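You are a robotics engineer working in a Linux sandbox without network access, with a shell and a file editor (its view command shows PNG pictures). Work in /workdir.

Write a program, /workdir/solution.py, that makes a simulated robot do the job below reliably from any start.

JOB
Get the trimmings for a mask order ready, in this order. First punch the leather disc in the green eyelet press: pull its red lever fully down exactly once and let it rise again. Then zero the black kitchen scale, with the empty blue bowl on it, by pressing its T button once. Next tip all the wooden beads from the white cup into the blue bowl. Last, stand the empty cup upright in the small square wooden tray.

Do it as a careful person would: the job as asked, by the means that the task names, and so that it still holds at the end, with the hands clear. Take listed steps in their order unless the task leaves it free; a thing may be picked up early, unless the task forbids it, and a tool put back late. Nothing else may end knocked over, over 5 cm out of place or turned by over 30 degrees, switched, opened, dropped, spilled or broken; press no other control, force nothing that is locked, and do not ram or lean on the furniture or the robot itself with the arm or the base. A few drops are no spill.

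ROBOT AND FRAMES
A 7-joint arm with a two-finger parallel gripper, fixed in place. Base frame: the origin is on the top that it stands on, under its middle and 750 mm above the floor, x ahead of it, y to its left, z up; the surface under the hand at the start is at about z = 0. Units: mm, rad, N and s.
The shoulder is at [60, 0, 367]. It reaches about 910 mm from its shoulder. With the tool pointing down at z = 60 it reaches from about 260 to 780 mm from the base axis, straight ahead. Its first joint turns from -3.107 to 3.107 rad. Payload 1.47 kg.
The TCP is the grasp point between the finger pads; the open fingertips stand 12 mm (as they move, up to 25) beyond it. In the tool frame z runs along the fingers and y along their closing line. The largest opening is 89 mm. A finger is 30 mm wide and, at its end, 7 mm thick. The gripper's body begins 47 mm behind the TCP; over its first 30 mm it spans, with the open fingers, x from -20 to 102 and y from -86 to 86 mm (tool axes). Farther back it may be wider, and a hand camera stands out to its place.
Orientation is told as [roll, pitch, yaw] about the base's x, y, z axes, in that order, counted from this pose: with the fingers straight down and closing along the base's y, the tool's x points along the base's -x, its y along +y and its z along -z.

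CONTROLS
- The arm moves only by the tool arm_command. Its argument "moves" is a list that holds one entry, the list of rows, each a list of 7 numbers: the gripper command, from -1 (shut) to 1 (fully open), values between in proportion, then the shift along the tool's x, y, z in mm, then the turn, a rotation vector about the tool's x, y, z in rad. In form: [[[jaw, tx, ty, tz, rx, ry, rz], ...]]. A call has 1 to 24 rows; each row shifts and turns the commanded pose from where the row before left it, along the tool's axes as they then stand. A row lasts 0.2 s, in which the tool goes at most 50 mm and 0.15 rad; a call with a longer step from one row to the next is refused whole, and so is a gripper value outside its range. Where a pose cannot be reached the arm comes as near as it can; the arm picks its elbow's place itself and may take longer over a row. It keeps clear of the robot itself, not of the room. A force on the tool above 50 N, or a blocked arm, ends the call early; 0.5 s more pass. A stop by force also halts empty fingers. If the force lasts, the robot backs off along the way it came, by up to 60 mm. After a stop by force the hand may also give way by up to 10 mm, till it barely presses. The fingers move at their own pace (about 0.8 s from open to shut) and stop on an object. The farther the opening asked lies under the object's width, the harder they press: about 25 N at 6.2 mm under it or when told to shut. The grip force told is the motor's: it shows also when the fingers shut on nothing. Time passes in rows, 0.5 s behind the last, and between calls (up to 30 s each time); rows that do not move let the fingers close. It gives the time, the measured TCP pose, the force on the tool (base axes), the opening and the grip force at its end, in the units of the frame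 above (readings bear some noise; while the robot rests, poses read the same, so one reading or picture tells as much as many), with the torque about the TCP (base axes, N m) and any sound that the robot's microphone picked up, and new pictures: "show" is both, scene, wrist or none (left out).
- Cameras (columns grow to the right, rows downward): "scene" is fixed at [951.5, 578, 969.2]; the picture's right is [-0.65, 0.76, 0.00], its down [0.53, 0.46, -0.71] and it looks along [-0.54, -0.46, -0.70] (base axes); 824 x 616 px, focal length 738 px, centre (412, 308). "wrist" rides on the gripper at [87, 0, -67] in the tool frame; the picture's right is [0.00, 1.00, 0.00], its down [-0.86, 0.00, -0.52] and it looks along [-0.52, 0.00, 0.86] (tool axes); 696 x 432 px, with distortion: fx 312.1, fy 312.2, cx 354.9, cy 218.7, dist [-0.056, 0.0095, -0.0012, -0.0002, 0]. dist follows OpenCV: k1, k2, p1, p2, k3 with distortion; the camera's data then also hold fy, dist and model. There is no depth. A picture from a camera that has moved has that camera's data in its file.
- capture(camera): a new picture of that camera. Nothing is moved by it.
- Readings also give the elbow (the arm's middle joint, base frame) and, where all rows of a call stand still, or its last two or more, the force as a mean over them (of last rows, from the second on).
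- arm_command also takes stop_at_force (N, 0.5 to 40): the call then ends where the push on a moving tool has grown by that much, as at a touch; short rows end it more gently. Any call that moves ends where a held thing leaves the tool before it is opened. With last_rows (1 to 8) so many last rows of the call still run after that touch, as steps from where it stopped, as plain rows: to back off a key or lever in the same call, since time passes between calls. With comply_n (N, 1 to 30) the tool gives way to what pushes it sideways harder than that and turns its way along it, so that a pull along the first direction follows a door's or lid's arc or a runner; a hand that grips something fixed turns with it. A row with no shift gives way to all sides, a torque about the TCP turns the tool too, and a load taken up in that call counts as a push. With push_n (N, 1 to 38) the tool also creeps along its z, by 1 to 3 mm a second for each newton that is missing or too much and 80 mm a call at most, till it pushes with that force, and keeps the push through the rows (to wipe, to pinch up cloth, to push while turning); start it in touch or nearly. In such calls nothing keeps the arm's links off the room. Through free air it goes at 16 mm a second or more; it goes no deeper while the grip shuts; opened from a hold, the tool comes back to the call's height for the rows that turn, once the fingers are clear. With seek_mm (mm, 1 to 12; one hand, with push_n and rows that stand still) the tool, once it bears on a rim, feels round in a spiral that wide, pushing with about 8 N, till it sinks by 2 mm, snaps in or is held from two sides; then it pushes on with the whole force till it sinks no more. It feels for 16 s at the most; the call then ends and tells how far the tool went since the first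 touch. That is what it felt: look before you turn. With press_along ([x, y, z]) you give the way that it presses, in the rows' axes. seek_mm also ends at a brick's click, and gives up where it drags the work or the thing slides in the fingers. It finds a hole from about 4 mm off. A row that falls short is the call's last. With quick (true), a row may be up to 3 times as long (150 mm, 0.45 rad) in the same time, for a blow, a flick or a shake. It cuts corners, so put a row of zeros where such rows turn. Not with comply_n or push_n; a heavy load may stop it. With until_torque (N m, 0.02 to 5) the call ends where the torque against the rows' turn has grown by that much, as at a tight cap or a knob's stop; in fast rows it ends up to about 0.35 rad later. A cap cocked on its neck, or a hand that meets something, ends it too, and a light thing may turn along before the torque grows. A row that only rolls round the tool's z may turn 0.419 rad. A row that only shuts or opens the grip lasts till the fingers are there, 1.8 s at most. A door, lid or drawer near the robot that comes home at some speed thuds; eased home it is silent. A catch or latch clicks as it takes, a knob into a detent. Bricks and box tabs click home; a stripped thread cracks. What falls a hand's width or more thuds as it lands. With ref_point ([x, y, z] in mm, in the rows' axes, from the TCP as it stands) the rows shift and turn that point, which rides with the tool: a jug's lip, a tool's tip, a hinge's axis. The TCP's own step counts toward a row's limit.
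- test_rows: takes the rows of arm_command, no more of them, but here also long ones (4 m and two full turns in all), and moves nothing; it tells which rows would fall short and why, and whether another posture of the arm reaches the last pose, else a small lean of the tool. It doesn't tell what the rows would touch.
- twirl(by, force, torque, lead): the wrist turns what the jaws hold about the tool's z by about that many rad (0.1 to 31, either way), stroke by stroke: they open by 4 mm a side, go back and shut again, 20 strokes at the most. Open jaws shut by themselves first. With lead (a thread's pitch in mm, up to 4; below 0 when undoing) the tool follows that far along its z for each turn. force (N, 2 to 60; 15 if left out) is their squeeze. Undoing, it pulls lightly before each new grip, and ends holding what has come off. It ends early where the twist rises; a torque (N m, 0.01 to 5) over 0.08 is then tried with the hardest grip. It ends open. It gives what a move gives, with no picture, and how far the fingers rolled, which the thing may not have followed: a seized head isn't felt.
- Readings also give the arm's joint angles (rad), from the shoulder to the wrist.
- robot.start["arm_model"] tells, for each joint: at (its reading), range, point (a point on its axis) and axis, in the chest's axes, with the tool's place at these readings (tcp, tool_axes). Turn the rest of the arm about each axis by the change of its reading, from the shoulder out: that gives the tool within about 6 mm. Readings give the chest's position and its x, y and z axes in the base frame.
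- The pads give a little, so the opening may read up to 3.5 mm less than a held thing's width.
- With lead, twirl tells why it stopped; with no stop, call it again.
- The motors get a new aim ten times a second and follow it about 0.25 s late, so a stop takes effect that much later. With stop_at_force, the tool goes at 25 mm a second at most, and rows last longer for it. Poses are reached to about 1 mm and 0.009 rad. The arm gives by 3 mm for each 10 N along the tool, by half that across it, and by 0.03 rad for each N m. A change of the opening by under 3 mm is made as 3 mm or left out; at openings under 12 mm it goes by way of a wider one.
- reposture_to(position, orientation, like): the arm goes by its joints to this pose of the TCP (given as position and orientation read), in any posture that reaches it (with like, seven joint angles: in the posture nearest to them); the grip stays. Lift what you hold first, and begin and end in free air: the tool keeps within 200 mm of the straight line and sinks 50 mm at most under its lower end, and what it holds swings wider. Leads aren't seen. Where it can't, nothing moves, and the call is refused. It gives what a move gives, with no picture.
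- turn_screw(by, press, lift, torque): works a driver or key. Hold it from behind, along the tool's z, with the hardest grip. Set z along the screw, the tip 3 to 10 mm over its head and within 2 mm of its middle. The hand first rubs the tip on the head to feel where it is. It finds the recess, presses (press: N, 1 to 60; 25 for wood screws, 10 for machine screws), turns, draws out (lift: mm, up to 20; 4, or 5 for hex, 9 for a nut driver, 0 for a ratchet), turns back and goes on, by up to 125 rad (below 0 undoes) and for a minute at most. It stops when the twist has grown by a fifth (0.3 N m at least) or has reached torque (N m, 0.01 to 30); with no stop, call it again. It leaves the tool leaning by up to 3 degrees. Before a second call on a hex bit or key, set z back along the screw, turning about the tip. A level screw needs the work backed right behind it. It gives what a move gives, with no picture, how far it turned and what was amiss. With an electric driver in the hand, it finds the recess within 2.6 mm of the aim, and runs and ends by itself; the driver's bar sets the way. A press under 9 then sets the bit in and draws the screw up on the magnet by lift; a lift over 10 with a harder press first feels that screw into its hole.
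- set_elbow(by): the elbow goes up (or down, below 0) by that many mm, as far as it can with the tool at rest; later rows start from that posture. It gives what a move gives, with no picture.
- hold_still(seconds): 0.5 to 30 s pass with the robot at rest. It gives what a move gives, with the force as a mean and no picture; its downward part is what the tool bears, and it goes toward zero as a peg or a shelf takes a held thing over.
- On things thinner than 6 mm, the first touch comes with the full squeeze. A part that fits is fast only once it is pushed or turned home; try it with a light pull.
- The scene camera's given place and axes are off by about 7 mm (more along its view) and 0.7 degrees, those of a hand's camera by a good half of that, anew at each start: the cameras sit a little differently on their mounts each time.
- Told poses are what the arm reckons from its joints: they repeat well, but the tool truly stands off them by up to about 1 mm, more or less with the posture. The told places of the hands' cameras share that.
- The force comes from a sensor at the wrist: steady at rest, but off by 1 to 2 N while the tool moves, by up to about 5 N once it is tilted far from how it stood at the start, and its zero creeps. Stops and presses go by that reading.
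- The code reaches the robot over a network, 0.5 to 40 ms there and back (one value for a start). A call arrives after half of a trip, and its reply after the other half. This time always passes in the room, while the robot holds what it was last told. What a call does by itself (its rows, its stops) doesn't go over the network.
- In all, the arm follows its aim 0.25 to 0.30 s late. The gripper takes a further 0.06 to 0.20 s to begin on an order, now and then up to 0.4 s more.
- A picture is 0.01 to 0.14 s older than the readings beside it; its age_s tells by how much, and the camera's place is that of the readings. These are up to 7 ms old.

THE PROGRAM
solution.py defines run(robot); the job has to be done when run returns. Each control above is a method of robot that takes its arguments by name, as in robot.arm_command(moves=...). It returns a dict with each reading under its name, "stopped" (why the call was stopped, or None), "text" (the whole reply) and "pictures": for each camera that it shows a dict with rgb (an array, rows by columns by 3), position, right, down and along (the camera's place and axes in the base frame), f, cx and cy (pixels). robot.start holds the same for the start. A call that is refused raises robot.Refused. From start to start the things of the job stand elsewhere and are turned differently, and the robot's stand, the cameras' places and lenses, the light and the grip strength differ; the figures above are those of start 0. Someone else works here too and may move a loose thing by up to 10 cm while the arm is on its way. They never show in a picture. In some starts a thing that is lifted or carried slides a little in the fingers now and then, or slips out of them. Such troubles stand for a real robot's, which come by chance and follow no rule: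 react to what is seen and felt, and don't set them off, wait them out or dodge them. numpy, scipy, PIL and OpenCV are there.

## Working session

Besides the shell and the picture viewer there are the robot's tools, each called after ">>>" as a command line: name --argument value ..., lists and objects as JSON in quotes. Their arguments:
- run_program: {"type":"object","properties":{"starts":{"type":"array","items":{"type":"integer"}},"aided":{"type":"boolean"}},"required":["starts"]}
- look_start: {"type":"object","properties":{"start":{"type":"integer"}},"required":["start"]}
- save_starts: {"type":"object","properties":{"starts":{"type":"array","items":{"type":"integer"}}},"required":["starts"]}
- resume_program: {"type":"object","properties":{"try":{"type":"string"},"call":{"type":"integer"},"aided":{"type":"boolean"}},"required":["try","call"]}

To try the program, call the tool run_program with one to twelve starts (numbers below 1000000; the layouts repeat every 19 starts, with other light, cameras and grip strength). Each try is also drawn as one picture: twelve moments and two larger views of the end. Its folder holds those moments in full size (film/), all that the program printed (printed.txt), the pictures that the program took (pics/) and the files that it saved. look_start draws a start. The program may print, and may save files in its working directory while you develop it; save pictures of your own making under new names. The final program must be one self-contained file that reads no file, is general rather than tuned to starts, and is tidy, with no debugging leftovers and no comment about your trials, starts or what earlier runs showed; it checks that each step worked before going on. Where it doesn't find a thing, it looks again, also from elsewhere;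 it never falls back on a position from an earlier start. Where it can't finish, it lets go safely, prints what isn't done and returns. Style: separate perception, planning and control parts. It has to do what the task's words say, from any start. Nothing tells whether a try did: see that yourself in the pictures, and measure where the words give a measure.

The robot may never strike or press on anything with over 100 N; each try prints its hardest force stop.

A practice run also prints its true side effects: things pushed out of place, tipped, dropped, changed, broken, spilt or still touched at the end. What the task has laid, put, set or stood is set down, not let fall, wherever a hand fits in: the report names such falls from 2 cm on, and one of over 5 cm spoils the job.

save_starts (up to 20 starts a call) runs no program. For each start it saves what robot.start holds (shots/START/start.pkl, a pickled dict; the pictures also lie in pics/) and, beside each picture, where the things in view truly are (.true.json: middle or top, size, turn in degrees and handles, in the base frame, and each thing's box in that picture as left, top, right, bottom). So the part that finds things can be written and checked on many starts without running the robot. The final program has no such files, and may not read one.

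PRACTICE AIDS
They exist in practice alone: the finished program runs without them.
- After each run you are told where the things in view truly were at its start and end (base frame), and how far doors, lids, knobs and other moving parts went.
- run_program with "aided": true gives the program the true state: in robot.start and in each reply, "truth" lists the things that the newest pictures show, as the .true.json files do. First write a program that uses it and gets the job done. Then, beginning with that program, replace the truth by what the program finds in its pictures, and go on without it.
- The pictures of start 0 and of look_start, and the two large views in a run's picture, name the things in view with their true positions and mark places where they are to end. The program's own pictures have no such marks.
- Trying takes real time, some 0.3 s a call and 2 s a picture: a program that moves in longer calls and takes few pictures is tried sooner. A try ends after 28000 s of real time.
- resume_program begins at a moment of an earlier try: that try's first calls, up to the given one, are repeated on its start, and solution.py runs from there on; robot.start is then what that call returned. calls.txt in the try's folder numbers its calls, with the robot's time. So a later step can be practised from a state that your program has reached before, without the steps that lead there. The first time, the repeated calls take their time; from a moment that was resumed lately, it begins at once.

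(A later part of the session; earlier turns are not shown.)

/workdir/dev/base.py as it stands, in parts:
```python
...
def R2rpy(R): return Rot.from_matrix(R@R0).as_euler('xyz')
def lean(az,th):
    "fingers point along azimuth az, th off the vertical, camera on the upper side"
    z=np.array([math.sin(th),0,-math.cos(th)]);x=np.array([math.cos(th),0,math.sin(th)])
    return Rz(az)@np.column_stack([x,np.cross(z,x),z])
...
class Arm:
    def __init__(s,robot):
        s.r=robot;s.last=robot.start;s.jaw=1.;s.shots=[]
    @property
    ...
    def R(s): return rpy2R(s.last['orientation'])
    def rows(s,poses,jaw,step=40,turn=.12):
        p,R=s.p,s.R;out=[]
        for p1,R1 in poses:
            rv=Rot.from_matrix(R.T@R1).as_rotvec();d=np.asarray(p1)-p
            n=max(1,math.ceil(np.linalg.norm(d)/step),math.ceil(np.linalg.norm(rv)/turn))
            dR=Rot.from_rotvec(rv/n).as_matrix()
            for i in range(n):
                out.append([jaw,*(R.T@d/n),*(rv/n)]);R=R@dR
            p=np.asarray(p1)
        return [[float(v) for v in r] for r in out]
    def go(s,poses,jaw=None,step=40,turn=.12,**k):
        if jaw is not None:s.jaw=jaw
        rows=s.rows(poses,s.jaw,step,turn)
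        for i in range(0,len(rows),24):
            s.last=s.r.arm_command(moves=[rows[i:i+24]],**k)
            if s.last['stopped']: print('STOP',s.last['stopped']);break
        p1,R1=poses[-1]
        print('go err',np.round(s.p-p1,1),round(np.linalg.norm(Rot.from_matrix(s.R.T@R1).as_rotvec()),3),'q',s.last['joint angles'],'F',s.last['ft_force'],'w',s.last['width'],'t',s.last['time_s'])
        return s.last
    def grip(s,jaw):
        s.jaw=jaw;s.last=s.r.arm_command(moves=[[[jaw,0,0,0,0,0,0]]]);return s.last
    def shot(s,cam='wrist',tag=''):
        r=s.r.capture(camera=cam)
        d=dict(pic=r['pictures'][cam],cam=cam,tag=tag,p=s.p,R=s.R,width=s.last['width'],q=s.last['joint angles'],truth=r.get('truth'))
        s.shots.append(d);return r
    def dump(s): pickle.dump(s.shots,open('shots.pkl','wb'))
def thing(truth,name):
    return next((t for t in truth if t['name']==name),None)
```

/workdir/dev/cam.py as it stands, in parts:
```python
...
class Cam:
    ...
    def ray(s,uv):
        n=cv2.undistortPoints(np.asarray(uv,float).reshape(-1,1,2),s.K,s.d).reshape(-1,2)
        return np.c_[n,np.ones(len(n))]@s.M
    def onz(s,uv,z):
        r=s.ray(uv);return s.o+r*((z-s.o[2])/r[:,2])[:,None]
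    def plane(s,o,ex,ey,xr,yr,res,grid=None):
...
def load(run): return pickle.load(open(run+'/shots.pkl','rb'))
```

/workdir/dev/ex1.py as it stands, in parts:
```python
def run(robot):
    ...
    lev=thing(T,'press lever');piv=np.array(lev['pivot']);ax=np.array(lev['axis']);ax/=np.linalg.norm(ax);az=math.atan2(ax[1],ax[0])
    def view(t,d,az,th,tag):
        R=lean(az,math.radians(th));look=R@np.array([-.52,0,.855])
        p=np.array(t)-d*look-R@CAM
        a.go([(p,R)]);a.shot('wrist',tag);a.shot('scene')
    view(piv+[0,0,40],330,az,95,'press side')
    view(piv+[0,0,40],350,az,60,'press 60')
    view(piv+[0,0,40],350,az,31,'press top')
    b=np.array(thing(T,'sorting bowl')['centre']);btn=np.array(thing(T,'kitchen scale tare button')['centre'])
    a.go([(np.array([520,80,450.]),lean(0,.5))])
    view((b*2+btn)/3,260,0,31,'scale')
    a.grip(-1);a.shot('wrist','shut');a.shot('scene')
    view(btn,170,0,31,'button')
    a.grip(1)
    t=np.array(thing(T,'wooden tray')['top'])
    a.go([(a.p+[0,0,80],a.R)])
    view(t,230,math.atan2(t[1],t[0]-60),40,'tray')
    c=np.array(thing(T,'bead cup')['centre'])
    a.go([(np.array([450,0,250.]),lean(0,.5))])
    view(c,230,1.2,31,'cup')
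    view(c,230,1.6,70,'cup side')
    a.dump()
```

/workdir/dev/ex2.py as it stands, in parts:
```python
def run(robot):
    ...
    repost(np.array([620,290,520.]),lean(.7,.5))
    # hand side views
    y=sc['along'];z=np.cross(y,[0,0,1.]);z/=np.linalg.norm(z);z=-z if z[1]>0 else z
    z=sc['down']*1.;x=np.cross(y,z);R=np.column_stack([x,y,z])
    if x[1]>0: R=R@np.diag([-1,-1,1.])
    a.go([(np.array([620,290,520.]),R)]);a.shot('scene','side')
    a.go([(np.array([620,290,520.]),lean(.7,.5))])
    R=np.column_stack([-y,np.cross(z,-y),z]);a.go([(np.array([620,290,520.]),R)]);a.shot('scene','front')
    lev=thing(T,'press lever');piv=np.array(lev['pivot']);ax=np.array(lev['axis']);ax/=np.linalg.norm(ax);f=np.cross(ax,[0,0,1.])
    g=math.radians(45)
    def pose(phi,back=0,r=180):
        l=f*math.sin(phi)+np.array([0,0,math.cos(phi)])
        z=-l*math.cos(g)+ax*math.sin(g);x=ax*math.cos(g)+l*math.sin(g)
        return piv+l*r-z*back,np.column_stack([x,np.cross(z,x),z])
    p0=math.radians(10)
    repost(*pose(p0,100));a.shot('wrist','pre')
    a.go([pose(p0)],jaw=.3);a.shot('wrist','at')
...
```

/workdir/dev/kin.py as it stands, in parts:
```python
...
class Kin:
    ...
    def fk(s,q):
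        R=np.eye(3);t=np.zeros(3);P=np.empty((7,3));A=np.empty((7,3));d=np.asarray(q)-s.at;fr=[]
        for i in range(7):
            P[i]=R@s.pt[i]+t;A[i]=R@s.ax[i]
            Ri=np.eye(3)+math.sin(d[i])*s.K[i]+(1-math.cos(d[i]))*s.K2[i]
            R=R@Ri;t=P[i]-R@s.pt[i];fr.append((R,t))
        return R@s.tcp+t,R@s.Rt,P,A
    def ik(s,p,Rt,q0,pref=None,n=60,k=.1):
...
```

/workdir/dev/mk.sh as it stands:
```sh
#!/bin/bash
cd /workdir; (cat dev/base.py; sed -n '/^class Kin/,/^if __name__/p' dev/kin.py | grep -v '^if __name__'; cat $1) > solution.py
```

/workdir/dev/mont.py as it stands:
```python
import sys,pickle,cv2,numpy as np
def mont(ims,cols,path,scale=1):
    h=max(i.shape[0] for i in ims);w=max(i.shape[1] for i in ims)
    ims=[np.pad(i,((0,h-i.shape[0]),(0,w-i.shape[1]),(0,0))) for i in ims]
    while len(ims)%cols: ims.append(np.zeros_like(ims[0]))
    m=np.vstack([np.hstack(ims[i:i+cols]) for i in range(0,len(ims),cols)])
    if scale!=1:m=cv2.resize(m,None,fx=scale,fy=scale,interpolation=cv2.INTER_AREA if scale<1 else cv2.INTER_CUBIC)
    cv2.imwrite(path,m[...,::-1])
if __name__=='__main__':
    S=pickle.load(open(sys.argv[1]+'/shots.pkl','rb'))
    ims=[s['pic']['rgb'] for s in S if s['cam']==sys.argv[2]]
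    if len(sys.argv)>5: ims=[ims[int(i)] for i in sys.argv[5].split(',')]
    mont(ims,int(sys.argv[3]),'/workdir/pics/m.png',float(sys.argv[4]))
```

```bash
cd /workdir; d=$(ls -d runs/* | tail -1); cat > dev/emu.py <<'E'
from kin import *
np.set_printoptions(precision=2,suppress=True,linewidth=150)
st=pickle.load(open('/workdir/shots/0/start.pkl','rb'));K=Kin(st)
L=pickle.load(open(sys.argv[1]+'/log.pkl','rb'))
for e in L:
    if e[0]=='re': print('RE',e[1],np.array(e[2])-e[1]);continue
    _,rows,q0,q1,p1,R1,dt,text,tt=e
    q=np.array(q0);p,R,_,_=K.fk(q)
    for r in rows:
        for k in range(2):
            pass
        p0=p;R0_=R
        p=p+R@r[1:4];R=R@Rot.from_rotvec(r[4:]).as_matrix()
        q,_,_=K.ik((p+p0)/2,R0_@Rot.from_rotvec(np.array(r[4:])/2).as_matrix(),q,n=4)
        q,_,_=K.ik(p,R,q,n=4)
    extra=[l for l in text.split('\n') if l.split(':')[0] not in('time_s','position','orientation','ft_force','torque','width','grip_force','joint angles','elbow','chest position','chest axes',"joints allow a turn about the tool's z of")]
    print(len(rows),round(dt,1),np.array(q1),'d',np.array(q1)-q,extra)
E
cd dev; python3 emu.py ../$d | awk 'NR<30 || NR>110'
```

```text
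RE [ 0.   -0.16  0.    2.04 -0.    0.96  0.  ] [ 0.01  0.   -0.01 -0.   -0.    0.    0.  ]
3 1.1 [-0.08 -0.2   0.07  2.32 -0.27  0.66  0.49] d [-0.    0.   -0.    0.    0.   -0.01 -0.  ] []
3 1.1 [-0.23 -0.14  0.2   2.44 -0.74  0.51  1.2 ] d [ 0. -0. -0.  0. -0.  0.  0.] []
3 1.2 [-0.27  0.03  0.26  2.44 -1.19  0.63  1.94] d [ 0.01  0.   -0.01 -0.    0.01  0.   -0.01] []
2 0.9 [-0.24  0.18  0.25  2.4  -1.35  0.77  2.32] d [ 0.   -0.   -0.    0.   -0.01 -0.    0.01] []
3 1.2 [-0.25  0.1   0.24  2.42 -1.57  0.57  2.21] d [ 0.01  0.   -0.    0.    0.    0.01  0.  ] []
3 1.1 [-0.29  0.09  0.21  2.36 -1.85  0.31  2.15] d [ 0.  0. -0. -0. -0. -0. -0.] []
3 1.2 [-0.35  0.15  0.24  2.18 -2.28  0.04  2.27] d [-0.01 -0.    0.01 -0.   -0.01 -0.01  0.01] []
2 0.9 [-0.63  0.26  0.57  1.99 -2.71 -0.1   2.49] d [-0.    0.    0.    0.    0.02  0.   -0.02] []
3 1.2 [-0.15 -0.04  0.04  2.38 -1.76  0.07  1.85] d [-0.1  -0.    0.1   0.   -0.02 -0.    0.01] []
3 1.1 [-0.08 -0.27  0.11  2.6  -1.24  0.38  1.69] d [ 0.   -0.   -0.    0.    0.01 -0.   -0.  ] []
3 1.2 [-0.01 -0.41  0.18  2.66 -0.92  0.71  1.74] d [-0.    0.    0.   -0.    0.   -0.    0.01] []
1 0.7 [ 0.01 -0.44  0.21  2.66 -0.83  0.82  1.77] d [-0.   -0.    0.   -0.    0.    0.   -0.01] []
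3 1.9 [-0.16 -0.25 -0.01  2.55 -0.96  0.59  1.6 ] d [-0.01 -0.    0.01 -0.    0.   -0.    0.01] []
3 1.4 [-0.27  0.03 -0.17  2.32 -0.82  0.42  1.29] d [-0.    0.    0.   -0.    0.    0.   -0.01] []
3 1.3 [-0.43  0.33 -0.16  1.98 -0.46  0.41  0.85] d [ 0.01 -0.   -0.   -0.    0.   -0.    0.  ] []
1 1.5 [-0.51  0.43 -0.12  1.83 -0.35  0.45  0.73] d [-0.    0.    0.   -0.    0.01  0.   -0.01] []
3 1.9 [-0.65  0.1  -0.05  2.34 -0.28  0.15  0.37] d [ 0.02  0.   -0.02  0.   -0.02 -0.    0.02] []
3 1.2 [-0.5  -0.24 -0.2   2.7   0.53  0.08 -0.67] d [ 0.   -0.   -0.   -0.    0.    0.01 -0.01] []
1 0.7 [-0.47 -0.39 -0.29  2.81  0.54  0.11 -0.81] d [-0.    0.    0.    0.   -0.01 -0.01  0.01] []
RE [ 0.   -0.16  0.    2.04 -0.    0.96  0.  ] [-0.01 -0.    0.01  0.   -0.   -0.    0.  ]
3 2.0 [-0.09 -0.04 -0.11  2.05  0.09  0.72 -0.23] d [-0. -0.  0. -0. -0.  0.  0.] []
3 1.3 [-0.2   0.17 -0.17  1.94  0.35  0.55 -0.56] d [ 0.    0.01  0.   -0.   -0.01  0.01  0.  ] []
3 1.2 [-0.4   0.44 -0.1   1.69  0.63  0.48 -0.88] d [-0.  0.  0. -0.  0.  0. -0.] []
3 2.0 [-0.41  0.28  0.02  2.03  0.78  0.35 -1.11] d [-0.01  0.    0.01 -0.    0.01  0.   -0.01] []
3 1.2 [-0.41  0.19  0.16  2.28  1.02  0.25 -1.39] d [-0.01  0.    0.    0.    0.01 -0.   -0.01] []
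2 1.1 [-0.4   0.16  0.26  2.39  1.25  0.18 -1.61] d [ 0.    0.   -0.    0.    0.   -0.01  0.  ] []
3 1.2 [-0.49  0.05  0.07  2.32  0.76  0.49 -1.36] d [ 0.    0.   -0.   -0.    0.    0.01 -0.  ] []
3 1.1 [-0.59  0.08 -0.04  2.08  0.53  0.8  -1.33] d [ 0.01 -0.   -0.01 -0.   -0.01  0.    0.01] []
```

```bash
cd /workdir/dev; python3 emu.py ../runs/004_start0 | tail -18; python3 emu.py ../runs/004_start0 | grep -v '\[\]$' | grep -v RE | cut -c1-300 | head; python3 -c "
import sys
from cam import *;from mont import mont
S=load('../runs/002_start0');W=[s for s in S if s['cam']=='wrist']
f=np.array([.7071,-.7071,0]);a=np.array([.7071,.7071,0]);z=np.array([0,0,1.])
sc=Cam(S[1]['pic'])
A=Cam(W[3]['pic']).plane([375,332,14],f,-a,(-120,100),(-80,80),.35,20)
B=Cam(W[4]['pic']).plane([659,90,18],f,-a,(-100,140),(-100,100),.35,20)
C=Cam(W[1]['pic']).plane([375,332,0],f,-z,(-120,120),(-400,0),.6,20)
D=sc.plane([375,332,0],f,-z,(-120,120),(-400,0),.6,20)
mont([A,B,C,D],2,'../pics/m.png')
"
```

```text
RE [ 0.   -0.16  0.    2.04 -0.    0.96  0.  ] [ 0. -0. -0.  0.  0. -0.  0.]
12 3.0 [-0.26  0.62 -0.32  1.64 -0.2   0.64  0.98] d [ 0.    0.   -0.01 -0.01  0.01  0.01 -0.01] []
10 3.5 [-0.37  0.08  0.09  2.17  0.1   0.49 -0.21] d [ 0.01 -0.   -0.01  0.    0.01 -0.   -0.  ] []
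6 1.7 [-0.68  0.47  0.18  1.67  0.44  0.81 -1.3 ] d [-0.    0.    0.   -0.    0.    0.   -0.01] []
13 3.3 [ 0.1   0.16 -0.33  2.04 -0.49  0.66  1.15] d [ 0.01  0.01 -0.01 -0.01 -0.    0.01  0.01] []
8 2.2 [ 0.03 -0.54 -0.19  2.87 -1.33  0.08  1.28] d [-0.01 -0.01  0.01  0.01  0.03 -0.01 -0.03] []
RE [ 0.   -0.16  0.    2.04 -0.    0.96  0.  ] [ 0.01  0.   -0.01 -0.01 -0.    0.01 -0.  ]
12 3.7 [-0.33  0.17 -0.42  2.41  0.74  0.25 -0.94] d [-0.   -0.    0.01  0.    0.01 -0.01 -0.01] []
11 2.8 [-0.11  0.74 -0.14  1.4   0.35  0.86 -0.97] d [-0.02  0.    0.02 -0.01 -0.02  0.    0.02] []
7 2.7 [-0.66  0.14  0.01  2.24  1.11  0.76 -2.  ] d [-0.01  0.    0.02  0.    0.01 -0.01 -0.  ] []
3 1.2 [-0.67 -0.18  0.    2.42  0.74  0.67 -1.44] d [ 0.   -0.   -0.01  0.    0.01  0.   -0.01] []
12 3.7 [ 0.49  1.06 -1.06  1.75  0.68  0.25  0.48] d [-0.   -0.01  0.    0.   -0.02 -0.    0.01] []
RE [ 0.   -0.16  0.    2.04 -0.    0.96  0.  ] [ 0.02  0.   -0.02 -0.   -0.   -0.   -0.  ]
8 2.9 [-0.06  0.2  -0.18  1.97  0.97  0.8  -1.66] d [-0.01 -0.01  0.01  0.01 -0.   -0.    0.01] []
5 2.6 [ 0.07  0.04 -0.04  2.5   1.96  0.2  -2.2 ] d [-0.01  0.    0.   -0.   -0.01 -0.    0.  ] []
9 3.1 [-0.64 -0.15  0.01  2.5   0.34  0.2  -0.41] d [ 0.03  0.   -0.02  0.01  0.01 -0.01 -0.  ] []
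8 3.1 [-1.33  0.32  0.98  2.21 -1.54  0.97  2.14] d [-0.11  0.04  0.12  0.   -0.03  0.05  0.  ] []
18 4.8 [-2.36  1.27  1.87  2.62 -0.87  0.9  -0.51] d [-3.54  1.78  3.49  0.49  2.18  1.63 -2.42] []
```

View /workdir/pics/m.png

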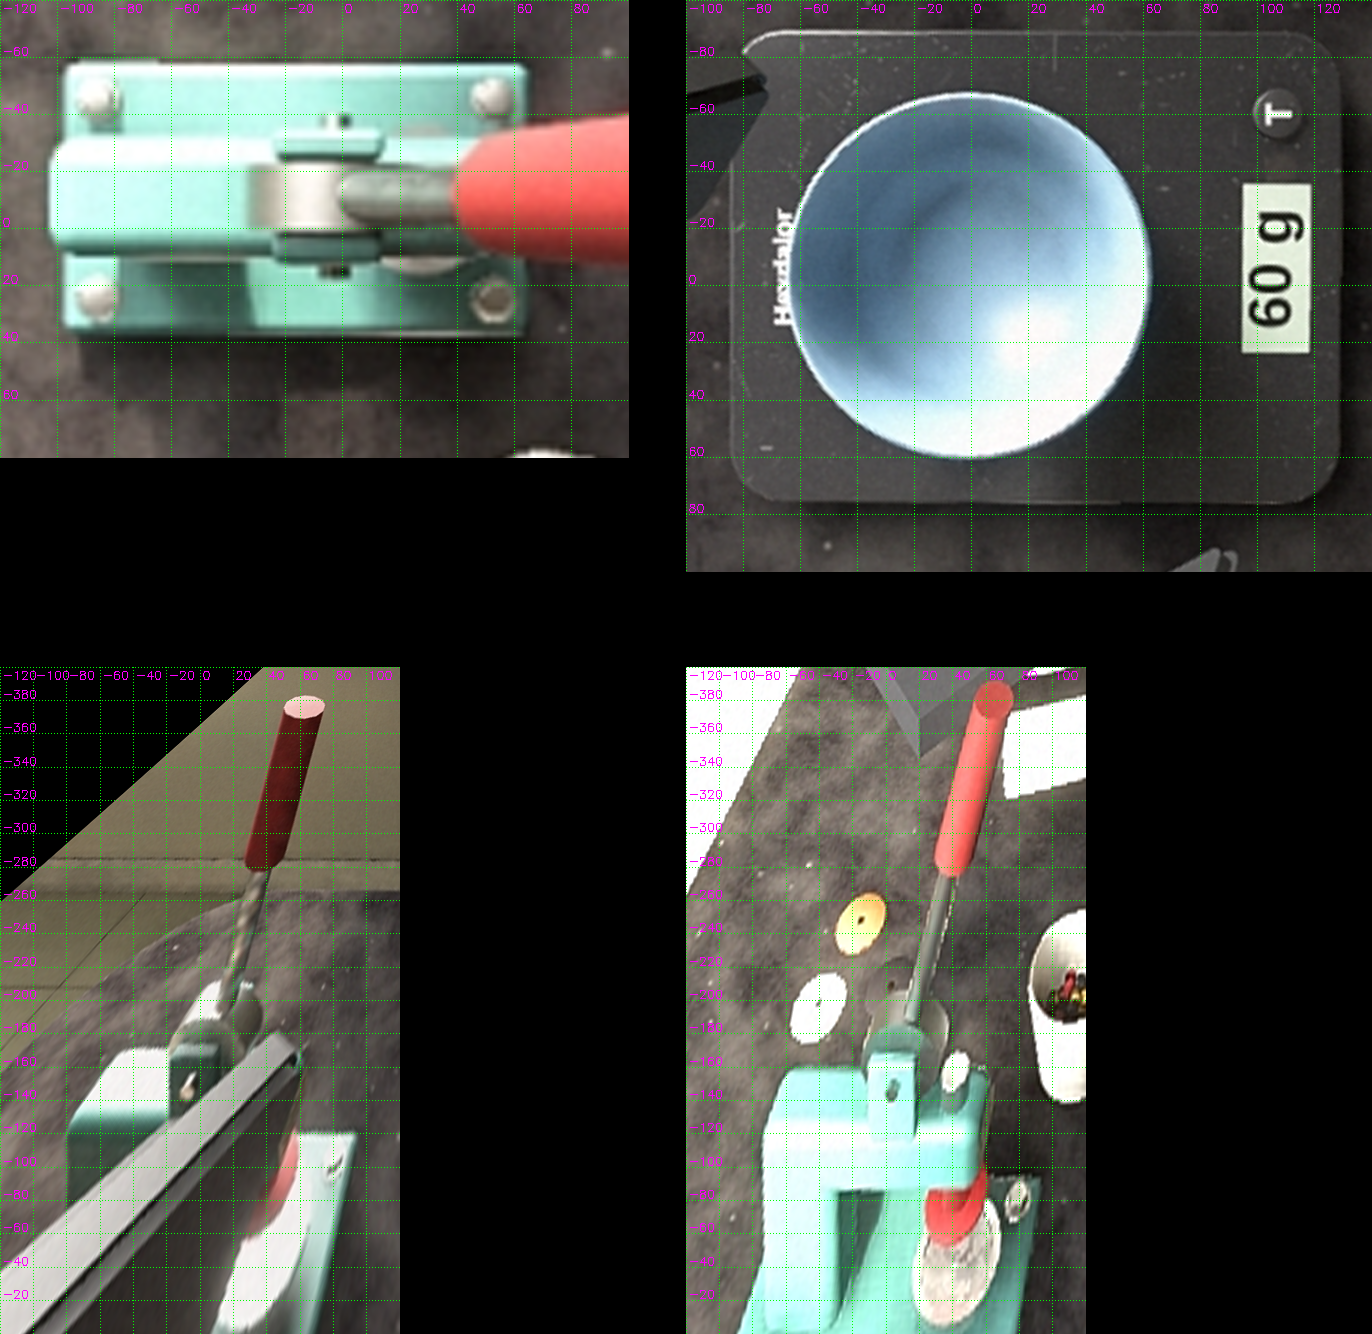

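```bash
cd /workdir/dev; cat > cal.py <<'E'
from cam import *
from scipy.optimize import least_squares
np.set_printoptions(precision=2,suppress=True,linewidth=150)
class C2(Cam):
    def __init__(s,pic):
        Cam.__init__(s,pic);s.o0=s.o.copy();s.M0=s.M.copy()
    def set(s,m):
        s.o=s.o0+m[:3]@s.M0;s.M=Rot.from_rotvec(m[3:]*1e-3).as_matrix()@s.M0
    def proj(s,P):
        c=(np.asarray(P,float).reshape(-1,3)-s.o)@s.M.T
        z=np.maximum(c[:,2],1e-6);x=np.clip(c[:,0]/z,-2,2);y=np.clip(c[:,1]/z,-2,2);r2=x*x+y*y;k1,k2,p1,p2,k3=s.d
        g=1+r2*(k1+r2*(k2+r2*k3))
        return np.c_[(x*g+2*p1*x*y+p2*(r2+2*x*x))*s.K[0,0]+s.K[0,2],(y*g+p1*(r2+2*y*y)+2*p2*x*y)*s.K[1,1]+s.K[1,2]]
RES=1.5;X0,Y0=100,-550;NX,NY=600,700
def tex(c):
    X,Y=np.meshgrid(X0+RES*np.arange(NX),Y0+RES*np.arange(NY))
    uv=c.proj(np.c_[X.ravel(),Y.ravel(),0*X.ravel()]).astype(np.float32).reshape(NY,NX,2)
    g=np.log(cv2.GaussianBlur(c.rgb.astype(np.float32).mean(2),(0,0),.7)+8)
    im=cv2.remap(g,uv[...,0],uv[...,1],cv2.INTER_LINEAR)
    ok=(uv[...,0]>2)&(uv[...,0]<693)&(uv[...,1]>2)&(uv[...,1]<429)&~((uv[...,1]>235)&(abs(uv[...,0]-355)<130+(uv[...,1]-235)*1.0)&(abs(uv[...,0]-355)>90-(uv[...,1]>400)*100))
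    ok&=np.hypot(X-c.o[0],Y-c.o[1])<1.3*c.o[2]
    b=cv2.GaussianBlur(im,(0,0),1.)-cv2.GaussianBlur(im,(0,0),7)
    return b,ok
def matches(a,b,ta,tb,sr):
    h=18;out=[]
    ok=cv2.erode((ta[1]&tb[1]&(abs(ta[0])<.45)&(abs(tb[0])<.45)).astype(np.uint8),np.ones((2*h+1,)*2,np.uint8))
    for j in range(h+sr,NY-h-sr,20):
        for i in range(h+sr,NX-h-sr,20):
            if not ok[j,i]:continue
            n=cv2.matchTemplate(tb[0][j-h-sr:j+h+sr+1,i-h-sr:i+h+sr+1],ta[0][j-h:j+h+1,i-h:i+h+1],cv2.TM_CCOEFF_NORMED)
            _,v,_,(x,y)=cv2.minMaxLoc(n)
            if v<.7 or min(x,y)==0 or max(x,y)==2*sr:continue
            cx=2*v-n[y,x-1]-n[y,x+1];cy=2*v-n[y-1,x]-n[y+1,x]
            if min(cx,cy)<.01:continue
            out.append([i,j,i+x-sr+(n[y,x+1]-n[y,x-1])/2/cx,j+y-sr+(n[y+1,x]-n[y-1,x])/2/cy])
    if not out:return None
    o=np.array(out)*RES+[X0,Y0,X0,Y0];z=np.zeros((len(o),1))
    return a,b,a.proj(np.c_[o[:,:2],z]),b.proj(np.c_[o[:,2:],z])
def calib(cs,verbose=False):
    m=np.zeros(6)
    for sr in(16,5):
        for c in cs:c.set(m)
        T=[tex(c) for c in cs]
        P=[p for i in range(len(cs)) for j in range(i) if (p:=matches(cs[i],cs[j],T[i],T[j],sr))]
        def res(m):
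            for c in cs:c.set(m)
            return np.concatenate([(a.onz(u,0)-b.onz(v,0))[:,:2].ravel() for a,b,u,v in P]+[m/[4,4,4,7,7,7]])
        for fs in(3,.7):
            r=least_squares(res,m,loss='cauchy',f_scale=fs,diff_step=None,x_scale=1.);m=r.x
        if verbose:print(m,len(r.fun)//2,np.percentile(abs(r.fun),[50,80,95]))
    for c in cs:c.set(m)
    return m
if __name__=='__main__':
    S=load('../runs/002_start0');W=[s['pic'] for s in S if s['cam']=='wrist']
    st=pickle.load(open('../shots/0/start.pkl','rb'))['pictures']['wrist']
    for idx in([0,3,4,6,7,8,9],[0,3,4],[0,3],[0]):
        t=time.time();calib([C2(st)]+[C2(W[i]) for i in idx],True);print(idx,time.time()-t)
    calib([C2(W[i]) for i in [0,3,4,6,7,8,9]],True)
    cs=[C2(st)]+[C2(w) for w in W];m=calib([cs[i+1] for i in[-1,0,3,4,6,7,8,9]])
    for c in cs:c.set(m)
    from mont import mont
    f=np.array([.7071,-.7071,0]);a=np.array([.7071,.7071,0]);z=np.array([0,0,1.])
    A=cs[4].plane([375,332,14],f,-a,(-120,100),(-80,80),.35,20)
    B=cs[5].plane([659,90,18],f,-a,(-100,140),(-100,100),.35,20)
    C=cs[9].plane([347,195,60],f,-a,(-50,50),(-50,50),.2,10)
    th=math.radians(-32);e=np.array([math.cos(th),math.sin(th),0])
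    D=cs[8].plane([699,-192,12],e,np.cross(e,z),(-60,60),(-60,60),.2,10)
    mont([A,B,C,D],2,'../pics/m.png')
E
python3 cal.py
```

```text
[-0.58  3.5  -9.35 11.48 -5.09  3.37] 772 [0.92 2.36 9.48]
[-0.85  3.59 -8.96 11.23 -5.42  3.43] 892 [0.81 1.78 3.2 ]
[0, 3, 4, 6, 7, 8, 9] 1.9974586963653564
[ -0.54   3.52 -10.01  11.58  -4.96   3.51] 534 [ 0.74  2.48 14.82]
[-0.74  3.9  -9.78 10.93 -5.22  3.43] 605 [0.65 1.59 3.03]
[0, 3, 4] 1.02907133102417
[-1.41  6.34 -9.9   7.35 -6.03  3.23] 371 [ 0.52  1.76 15.06]
[-1.2   6.34 -9.85  7.37 -5.74  3.41] 420 [0.42 1.   1.94]
[0, 3] 0.8049752712249756
[-0.6   7.61 -9.32  4.25 -5.46  8.09] 160 [ 0.43  7.04 25.42]
[-0.86  6.76 -6.79  5.82 -4.85  5.46] 194 [0.29 0.76 1.6 ]
[0] 0.39438915252685547
[-3.83  6.59 -6.82 10.88 -6.81  7.35] 421 [0.69 1.67 3.33]
[-4.17  6.57 -6.62 10.86 -6.86  8.15] 517 [0.71 1.51 2.62]
```

View /workdir/pics/m.png

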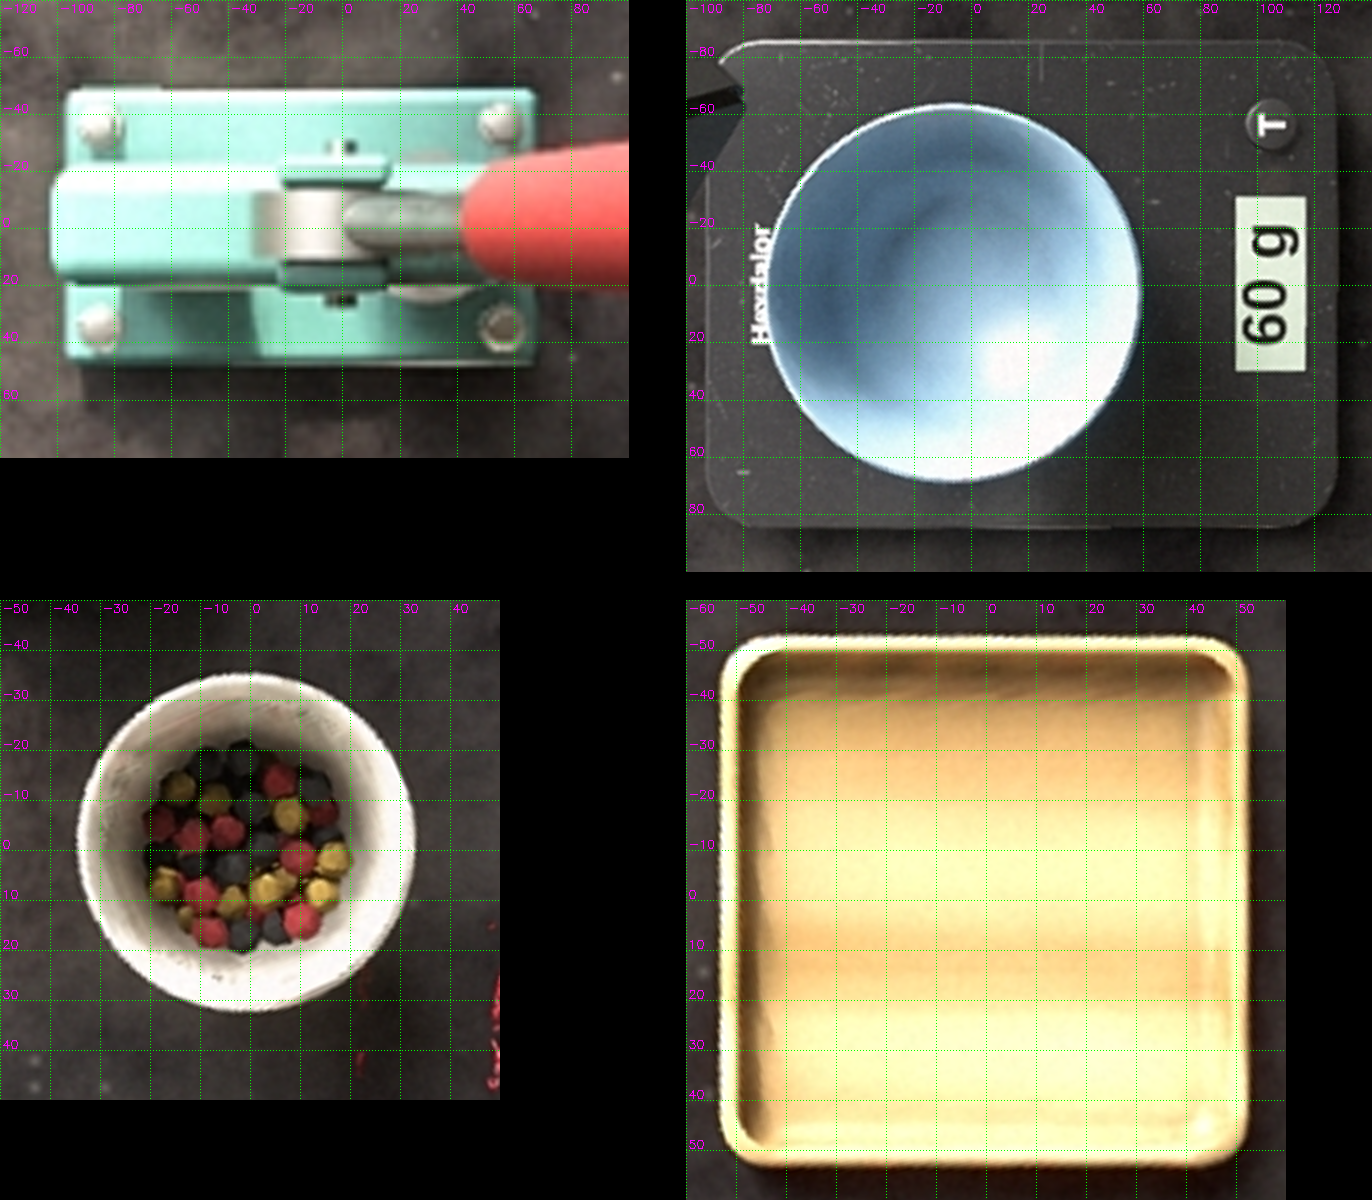

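```bash
cd /workdir/dev; python3 -c "
from cam import *
np.set_printoptions(precision=0,suppress=True)
C={i:Cam(pickle.load(open(f'../shots/{i}/start.pkl','rb'))['pictures']['scene']) for i in (0,15,17,12,18)}
def tri(o):
    A=np.zeros((3,3));b=np.zeros(3)
    for i,uv in o.items():
        r=C[i].ray(uv)[0];r/=np.linalg.norm(r);P=np.eye(3)-np.outer(r,r);A+=P;b+=P@C[i].o
    return np.linalg.solve(A,b)
print(tri({0:(402,233),15:(304,264),17:(328,345),12:(344,288)}))
print(tri({0:(557,317),15:(460,264),17:(440,294),12:(561,333)}))
print(tri({0:(638,238),15:(448,181),12:(592,250)}))
print(tri({15:(306,189),17:(239,304)}))
print('pole',tri({0:(610,233),15:(432,188),12:(566,241)}))
print('mask top',tri({0:(345,45),15:(190,145),17:(240,180),18:(130,245)}))
print('mask foot',tri({0:(346,172),15:(209,252),17:(251,293),18:(164,362)}))
print('stamp top',tri({0:(216,391)}|{}) if 0 else '')
print('bottom',tri({0:(557,327),12:(561,351)}))
"
cat > ex4.py <<'E'
def run(robot):
    np.set_printoptions(precision=2,suppress=True,linewidth=150)
    a=Arm(robot);T=robot.start['truth'];K=Kin(robot.start);Z=np.array([0,0,1.]);D=math.radians
    def repost(p,R):
        az=math.atan2(p[1],p[0]-60);pref=np.array([az,0,0,1.6,0,1.,0])
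        q,e,_=K.ik(p,R,pref,pref)
        a.last=robot.reposture_to(position=list(map(float,p)),orientation=R2rpy(R).tolist(),like=q.tolist());a.cmd=(p,R)
    lev=thing(T,'press lever');piv=np.array(lev['pivot']);ax=np.array(lev['axis']);ax/=np.linalg.norm(ax);f=np.cross(ax,Z)
    g=D(20)
    def pose(phi,back=0,r=187):
        l=f*math.sin(D(phi))+Z*math.cos(D(phi))
        z=-l*math.cos(g)+ax*math.sin(g);x=ax*math.cos(g)+l*math.sin(g)
        return piv+l*r-z*back,np.column_stack([x,np.cross(z,x),z])
    repost(*pose(15,100))
    a.go([pose(15)],jaw=.3);a.grip(34/44.45-1)
    a.go([pose(d) for d in range(20,80,5)])
    for d in np.arange(79,88,.7):
        p,R=pose(d);r=a.go([(p,R)],quiet=True,still=2)
        print(round(d,1),r['stopped'],'F',a.R.T@r['ft_force'],'w',r['width'],r['grip_force'],'err',a.R.T@(a.p-p),(thing(r['truth'],'press lever') or {}).get('now'),(thing(r['truth'],'press ram') or {}).get('now'),r.get('sound'))
        if np.linalg.norm(r['ft_force'])>25 or r['stopped']:break
    a.go([pose(e) for e in range(80,14,-5)]);a.go([pose(15)],jaw=.5);a.go([pose(15,100)],jaw=1)
    btn=np.array(thing(T,'kitchen scale tare button')['handles'][0]);b=np.array(thing(T,'sorting bowl')['centre'])
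    R=lean(math.atan2(btn[1],btn[0]-60),D(28));tip=R@[-14,0,24]
    a.jaw=-1;a.go([(btn-tip+[-100,0,250],R)]);a.go([(btn-tip+[0,0,60],R)]);a.shot('wrist','before');a.go([(btn-tip+[0,0,8],R)])
    for h in np.arange(4,-7,-.7):
        r=a.go([(btn-tip+[0,0,h],R)],quiet=True,still=2)
        print(round(h,1),r['stopped'],r['ft_force'],a.p+tip-btn,(thing(r['truth'],'kitchen scale tare button') or {}).get('now'),r.get('sound'))
        if r['ft_force'][2]>8:break
    a.shot('wrist','pressed');a.shot('scene')
    a.go([(btn-tip+[0,0,60],R)]);a.shot('wrist','after')
    a.go([(btn-tip+[-100,0,200],R)],jaw=1)
    c=np.array(thing(T,'bead cup')['centre']);th=D(48);az=D(75);R=lean(az,th)
    g=np.r_[c[:2],40]-3*np.array([math.cos(az),math.sin(az),0])
    a.go([(g+[30,-60,110],R)]);a.go([(g+[0,0,70],R)]);a.shot('wrist','pre');a.go([(g,R)],step=20);a.shot('wrist','at')
    a.grip(-1);print(a.last['text']);a.shot('wrist','held');a.shot('scene')
    a.go([(g+[0,0,60],R)],step=20);print(thing(a.last['truth'],'bead cup'))
    a.dump()
E
python3 - <<'E'
s=open('base.py').read()
s=s.replace("s.jaw=1.;s.shots=[]","s.jaw=1.;s.shots=[];s.cmd=(s.p,s.R)")
s=s.replace("p,R=s.p,s.R;out=[]","p,R=s.cmd;out=[]")
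s=s.replace("turn=.12,**k):\n        if jaw","turn=.12,quiet=False,still=0,**k):\n        if jaw")
s=s.replace("rows=s.rows(poses,s.jaw,step,turn)\n","rows=s.rows(poses,s.jaw,step,turn)+[[s.jaw,0,0,0,0,0,0]]*still;s.cmd=poses[-1]\n")
s=s.replace("print('STOP',s.last['stopped']);break","print('STOP',s.last['stopped']);s.cmd=(s.p,s.R);break")
s=s.replace("        print('go err'","        if not quiet:print('go err'")
open('base.py','w').write(s)
E
./mk.sh dev/ex4.py
```

```text
[ 167. -115.  135.]
[151. 211. 113.]
[-99. 216. 120.]
[-129. -126.   99.]
pole [-55. 177. 145.]
mask top [ 127. -301.  425.]
mask foot [ 152. -311.  198.]
stamp top 
bottom [171. 217. 108.]
```

>>> run_program --starts '[0]' --aided true

```text
start 0: the program ran to its end; ended at 60 s after 49 calls; force stops 0; side effects: bead cup is still touched; picture: runs/005_start0/film.png
truly, at the start (base frame, mm): press lever middle [386.0, 321.0, 224.0], turned to -0.0 degrees (shut 0.0, open 65.0); kitchen scale tare button middle [771.0, 56.0, 19.0], slid to -0.0 (shut 0.0, open 2.0); bead cup middle [347.0, 195.0, 30.0], turned 11.0 degrees; sorting bowl middle [659.0, 90.0, 41.0], turned 45.0 degrees; wooden tray top [699.0, -192.0, 4.0], turned -32.0 degrees; press ram middle [396.0, 311.0, 109.0], slid to -0.0 (shut 0.0, open 24.0)
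truly, at the end (base frame, mm): press lever middle [386.0, 321.0, 224.0], turned to -0.0 degrees (shut 0.0, open 65.0); kitchen scale tare button middle [772.0, 56.0, 19.0], slid to -0.0 (shut 0.0, open 2.0); bead cup middle [347.0, 195.0, 90.0], turned 10.0 degrees; sorting bowl middle [659.0, 90.0, 41.0], turned 45.0 degrees; wooden tray top [699.0, -192.0, 4.0], turned -32.0 degrees; press ram middle [396.0, 311.0, 109.0], slid to -0.0 (shut 0.0, open 24.0); leather disc middle [396.0, 311.0, 75.0], turned 45.0 degrees; leather disc middle [219.0, 276.0, 2.0], turned 45.0 degrees; roll of sticky tape middle [184.0, 101.0, 32.0], turned to 0.0 degrees (shut 0.0, open 360.0); leather disc middle [191.0, 318.0, 2.0], turned 45.0 degrees; leather disc middle [163.0, 276.0, 2.0], turned 45.0 degrees; lint roller middle [228.0, 5.0, 19.0], turned 114.0 degrees; index card middle [502.0, -21.0, 0.0], turned 135.0 degrees; ink pad middle [368.0, -85.0, 8.0], turned 45.0 degrees; kitchen scale middle [672.0, 78.0, 9.0], turned 45.0 degrees; rubber stamp middle [594.0, -113.0, 39.0], turned 45.0 degrees
truly, parts that move: press lever turns from 0 (shut) to 65 (open) degrees: -0 at the start, -0 to 65 on the way, -0 at the end; kitchen scale tare button slides from 0 (shut) to 2 (open) mm: -0 at the start, -0 to 2 on the way, -0 at the end; press ram slides from 0 (shut) to 24 (open) mm: -0 at the start, -0 to 23.5 on the way, -0 at the end; roll of sticky tape turns from 0 (shut) to 360 (open) degrees: 0 at the start, 0 to 0 on the way, 0 at the end; zero key slides from 0 (shut) to 2 (open) mm: -0 at the start, -0 to -0 on the way, -0 at the end; count key slides from 0 (shut) to 2 (open) mm: -0 at the start, -0 to -0 on the way, -0 at the end
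 66.5 t 24.4
go err [ 0.7 -0.1 -0.5] 0.004 q [0.693, -0.403, -0.178, 2.231, 0.305, 1.044, -0.335] F [0.3, 0.1, -1.0] w 88.9 t 25.5
go err [ 0.2  1.7 -0.6] 0.004 q [0.473, 0.255, -0.387, 2.023, 0.199, 0.401, -0.126] F [0.3, 0.1, -0.3] w 0.0 t 28.8
go err [0.8 1.4 0.1] 0.004 q [0.229, 0.894, -0.148, 1.578, 0.386, 0.204, -0.279] F [0.3, 0.3, -0.6] w 0.0 t 31.4
go err [ 0.4  0.7 -0.8] 0.004 q [0.195, 1.018, -0.103, 1.522, 0.391, 0.129, -0.295] F [0.4, 0.3, -0.5] w 0.0 t 33.1
4.0 None [0.5, 0.2, -0.3] [0.51 0.81 3.64] -0.0 None
3.3 None [0.2, 0.2, -0.4] [0.51 0.81 2.74] -0.0 None
2.6 None [0.1, 0.4, -0.3] [0.51 0.71 1.74] -0.0 None
1.9 None [0.1, 0.4, -0.4] [0.51 0.71 1.74] -0.0 None
1.2 None [0.2, 0.2, 0.8] [0.71 0.71 1.24] 0.4 None
0.5 None [0.2, 0.2, 1.2] [0.81 0.81 0.64] 0.9 None
-0.2 None [0.1, 0.3, 1.5] [0.81 0.81 0.24] 1.3 None
-0.9 None [0.1, 0.3, 2.0] [ 0.81  0.71 -0.16] 1.8 None
-1.6 None [-1.2, 0.2, 3.6] [ 0.81  0.71 -0.46] 2.0 None
-2.3 None [-1.0, 0.3, 3.7] [ 0.81  0.71 -0.46] 2.0 None
-3.0 None [-2.3, 0.2, 5.4] [ 0.81  0.71 -0.56] 2.0 None
-3.7 None [-2.3, 0.1, 5.3] [ 0.81  0.71 -0.56] 2.0 None
-4.4 None [-3.3, 0.2, 6.8] [ 0.81  0.71 -0.66] 2.0 None
-5.1 None [-4.5, 0.0, 8.4] [ 0.91  0.71 -0.66] 2.0 None
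go err [0.8 0.7 0.4] 0.004 q [0.222, 0.894, -0.141, 1.578, 0.374, 0.202, -0.271] F [0.3, 0.1, -0.6] w 0.0 t 50.3
go err [ 0.5  0.8 -0.8] 0.004 q [0.435, 0.342, -0.335, 2.066, 0.307, 0.271, -0.213] F [0.3, 0.4, -0.5] w 88.9 t 52.0
go err [ 0.4  1.5 -0.2] 0.003 q [-0.253, 0.01, 0.29, 2.779, 1.538, 0.787, -2.662] F [0.8, 0.6, -1.4] w 88.9 t 54.8
go err [ 0.3  1.4 -0.6] 0.003 q [-0.122, 0.171, 0.401, 2.777, 1.934, 0.688, -2.913] F [0.6, 0.7, -1.6] w 88.9 t 55.8
go err [ 1.   0.6 -0.4] 0.003 q [0.581, 0.496, -0.297, 2.676, 2.098, 0.965, -3.061] F [0.7, 0.6, -1.5] w 88.9 t 57.1
time_s: 59.0
position: [346.8, 193.0, 39.8]
orientation: [0.0, 0.841, -1.83]
ft_force: [0.8, 0.5, -1.3]
mean force: [0.79, 0.58, -1.22]
torque: [0.13, 0.04, 0.08]
width: 65.0
grip_force: 25.4
joint angles: [0.578, 0.494, -0.293, 2.676, 2.1, 0.963, -3.061]
elbow: [222.0, 86.9, 601.1]
joints allow a turn about the tool's z of: [6.283, 0.0]
chest position: [0.0, -0.1, 367.1]
chest axes: [[1.0, 0.0, 0.0], [0.0, 1.0, 0.0], [0.0, 0.0, 1.0]]
go err [ 0.9  1.2 -0.4] 0.002 q [0.602, 0.211, -0.314, 2.77, 1.965, 0.82, -2.897] F [0.7, 0.6, -2.3] w 65.0 t 60.2
{'name': 'bead cup', 'centre': [347.0, 195.0, 90.0], 'size': [66.0, 64.0, 60.0], 'yaw': 10.0, 'tilt': 0, 'foot_top_z': [60.0, 120.0]}
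```

```bash
cd /workdir; d=$(ls -d runs/* | tail -1); head -42 $d/printed.txt | cut -c1-200; python3 dev/mont.py $d wrist 2 1; tail -2 $d/calls.txt
```

```text
go err [ 0.4 -0.2  0.4] 0.004 q [0.717, -0.246, -0.119, 2.354, 0.412, 0.766, -0.403] F [0.7, 0.4, -0.6] w 58.1 t 4.3
go err [1.1 0.2 0.7] 0.004 q [0.269, 0.735, -0.372, 1.772, 1.216, 1.815, -1.147] F [1.1, 1.1, 0.5] w 34.6 t 8.4
79.0 None F [ 1.31 -1.    0.34] w 34.6 0.9 err [ 0.7  -0.69  0.57] 62.3 22.5 None
79.7 None F [ 0.7  -0.57  1.82] w 34.6 1.2 err [ 0.89 -0.09  0.45] 63.2 22.9 None
80.4 None F [ 1.13 -0.84  1.25] w 34.6 0.7 err [ 0.99  0.15 -0.03] 64.0 23.1 None
81.1 None F [ 1.06 -0.81  0.4 ] w 34.6 1.7 err [ 0.68 -0.54 -0.02] 64.5 23.3 None
81.8 None F [ 0.7  -2.94 -0.43] w 35.0 1.8 err [ 0.81 -0.93  0.27] 65.0 23.5 None
82.5 None F [-1.13 -6.5  -0.14] w 35.7 4.3 err [ 0.79 -2.88  0.77] 65.0 23.5 None
83.2 None F [ -3.56 -11.92   0.34] w 36.9 6.4 err [ 0.7  -4.58  1.16] 65.0 23.5 None
83.9 None F [ -3.21 -16.1    1.38] w 37.6 8.7 err [ 0.69 -6.61  1.69] 65.0 23.5 None
84.6 None F [ -4.98 -20.39   2.6 ] w 38.4 10.8 err [ 0.93 -8.6   2.27] 65.0 23.5 None
85.3 None F [ -6.71 -25.1    2.11] w 39.5 12.7 err [  0.96 -10.39   2.71] 65.0 23.5 None
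go err [0.9 1.  0.1] 0.005 q [0.759, -0.246, -0.157, 2.356, 0.401, 0.756, -0.393] F [0.6, 0.0, -0.7] w 34.6 t 23.2
go err [0.7 1.2 0.1] 0.005 q [0.761, -0.246, -0.157, 2.356, 0.401, 0.757, -0.394] F [0.6, 0.0, -0.8] w 66.5 t 24.4
go err [ 0.7 -0.1 -0.5] 0.004 q [0.693, -0.403, -0.178, 2.231, 0.305, 1.044, -0.335] F [0.3, 0.1, -1.0] w 88.9 t 25.5
go err [ 0.2  1.7 -0.6] 0.004 q [0.473, 0.255, -0.387, 2.023, 0.199, 0.401, -0.126] F [0.3, 0.1, -0.3] w 0.0 t 28.8
go err [0.8 1.4 0.1] 0.004 q [0.229, 0.894, -0.148, 1.578, 0.386, 0.204, -0.279] F [0.3, 0.3, -0.6] w 0.0 t 31.4
go err [ 0.4  0.7 -0.8] 0.004 q [0.195, 1.018, -0.103, 1.522, 0.391, 0.129, -0.295] F [0.4, 0.3, -0.5] w 0.0 t 33.1
4.0 None [0.5, 0.2, -0.3] [0.51 0.81 3.64] -0.0 None
3.3 None [0.2, 0.2, -0.4] [0.51 0.81 2.74] -0.0 None
2.6 None [0.1, 0.4, -0.3] [0.51 0.71 1.74] -0.0 None
1.9 None [0.1, 0.4, -0.4] [0.51 0.71 1.74] -0.0 None
1.2 None [0.2, 0.2, 0.8] [0.71 0.71 1.24] 0.4 None
0.5 None [0.2, 0.2, 1.2] [0.81 0.81 0.64] 0.9 None
-0.2 None [0.1, 0.3, 1.5] [0.81 0.81 0.24] 1.3 None
-0.9 None [0.1, 0.3, 2.0] [ 0.81  0.71 -0.16] 1.8 None
-1.6 None [-1.2, 0.2, 3.6] [ 0.81  0.71 -0.46] 2.0 None
-2.3 None [-1.0, 0.3, 3.7] [ 0.81  0.71 -0.46] 2.0 None
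-3.0 None [-2.3, 0.2, 5.4] [ 0.81  0.71 -0.56] 2.0 None
-3.7 None [-2.3, 0.1, 5.3] [ 0.81  0.71 -0.56] 2.0 None
-4.4 None [-3.3, 0.2, 6.8] [ 0.81  0.71 -0.66] 2.0 None
-5.1 None [-4.5, 0.0, 8.4] [ 0.91  0.71 -0.66] 2.0 None
go err [0.8 0.7 0.4] 0.004 q [0.222, 0.894, -0.141, 1.578, 0.374, 0.202, -0.271] F [0.3, 0.1, -0.6] w 0.0 t 50.3
go err [ 0.5  0.8 -0.8] 0.004 q [0.435, 0.342, -0.335, 2.066, 0.307, 0.271, -0.213] F [0.3, 0.4, -0.5] w 88.9 t 52.0
go err [ 0.4  1.5 -0.2] 0.003 q [-0.253, 0.01, 0.29, 2.779, 1.538, 0.787, -2.662] F [0.8, 0.6, -1.4] w 88.9 t 54.8
go err [ 0.3  1.4 -0.6] 0.003 q [-0.122, 0.171, 0.401, 2.777, 1.934, 0.688, -2.913] F [0.6, 0.7, -1.6] w 88.9 t 55.8
go err [ 1.   0.6 -0.4] 0.003 q [0.581, 0.496, -0.297, 2.676, 2.098, 0.965, -3.061] F [0.7, 0.6, -1.5] w 88.9 t 57.1
time_s: 59.0
position: [346.8, 193.0, 39.8]
orientation: [0.0, 0.841, -1.83]
ft_force: [0.8, 0.5, -1.3]
mean force: [0.79, 0.58, -1.22]
48 59.0 s capture
49 60.2 s arm_command
```

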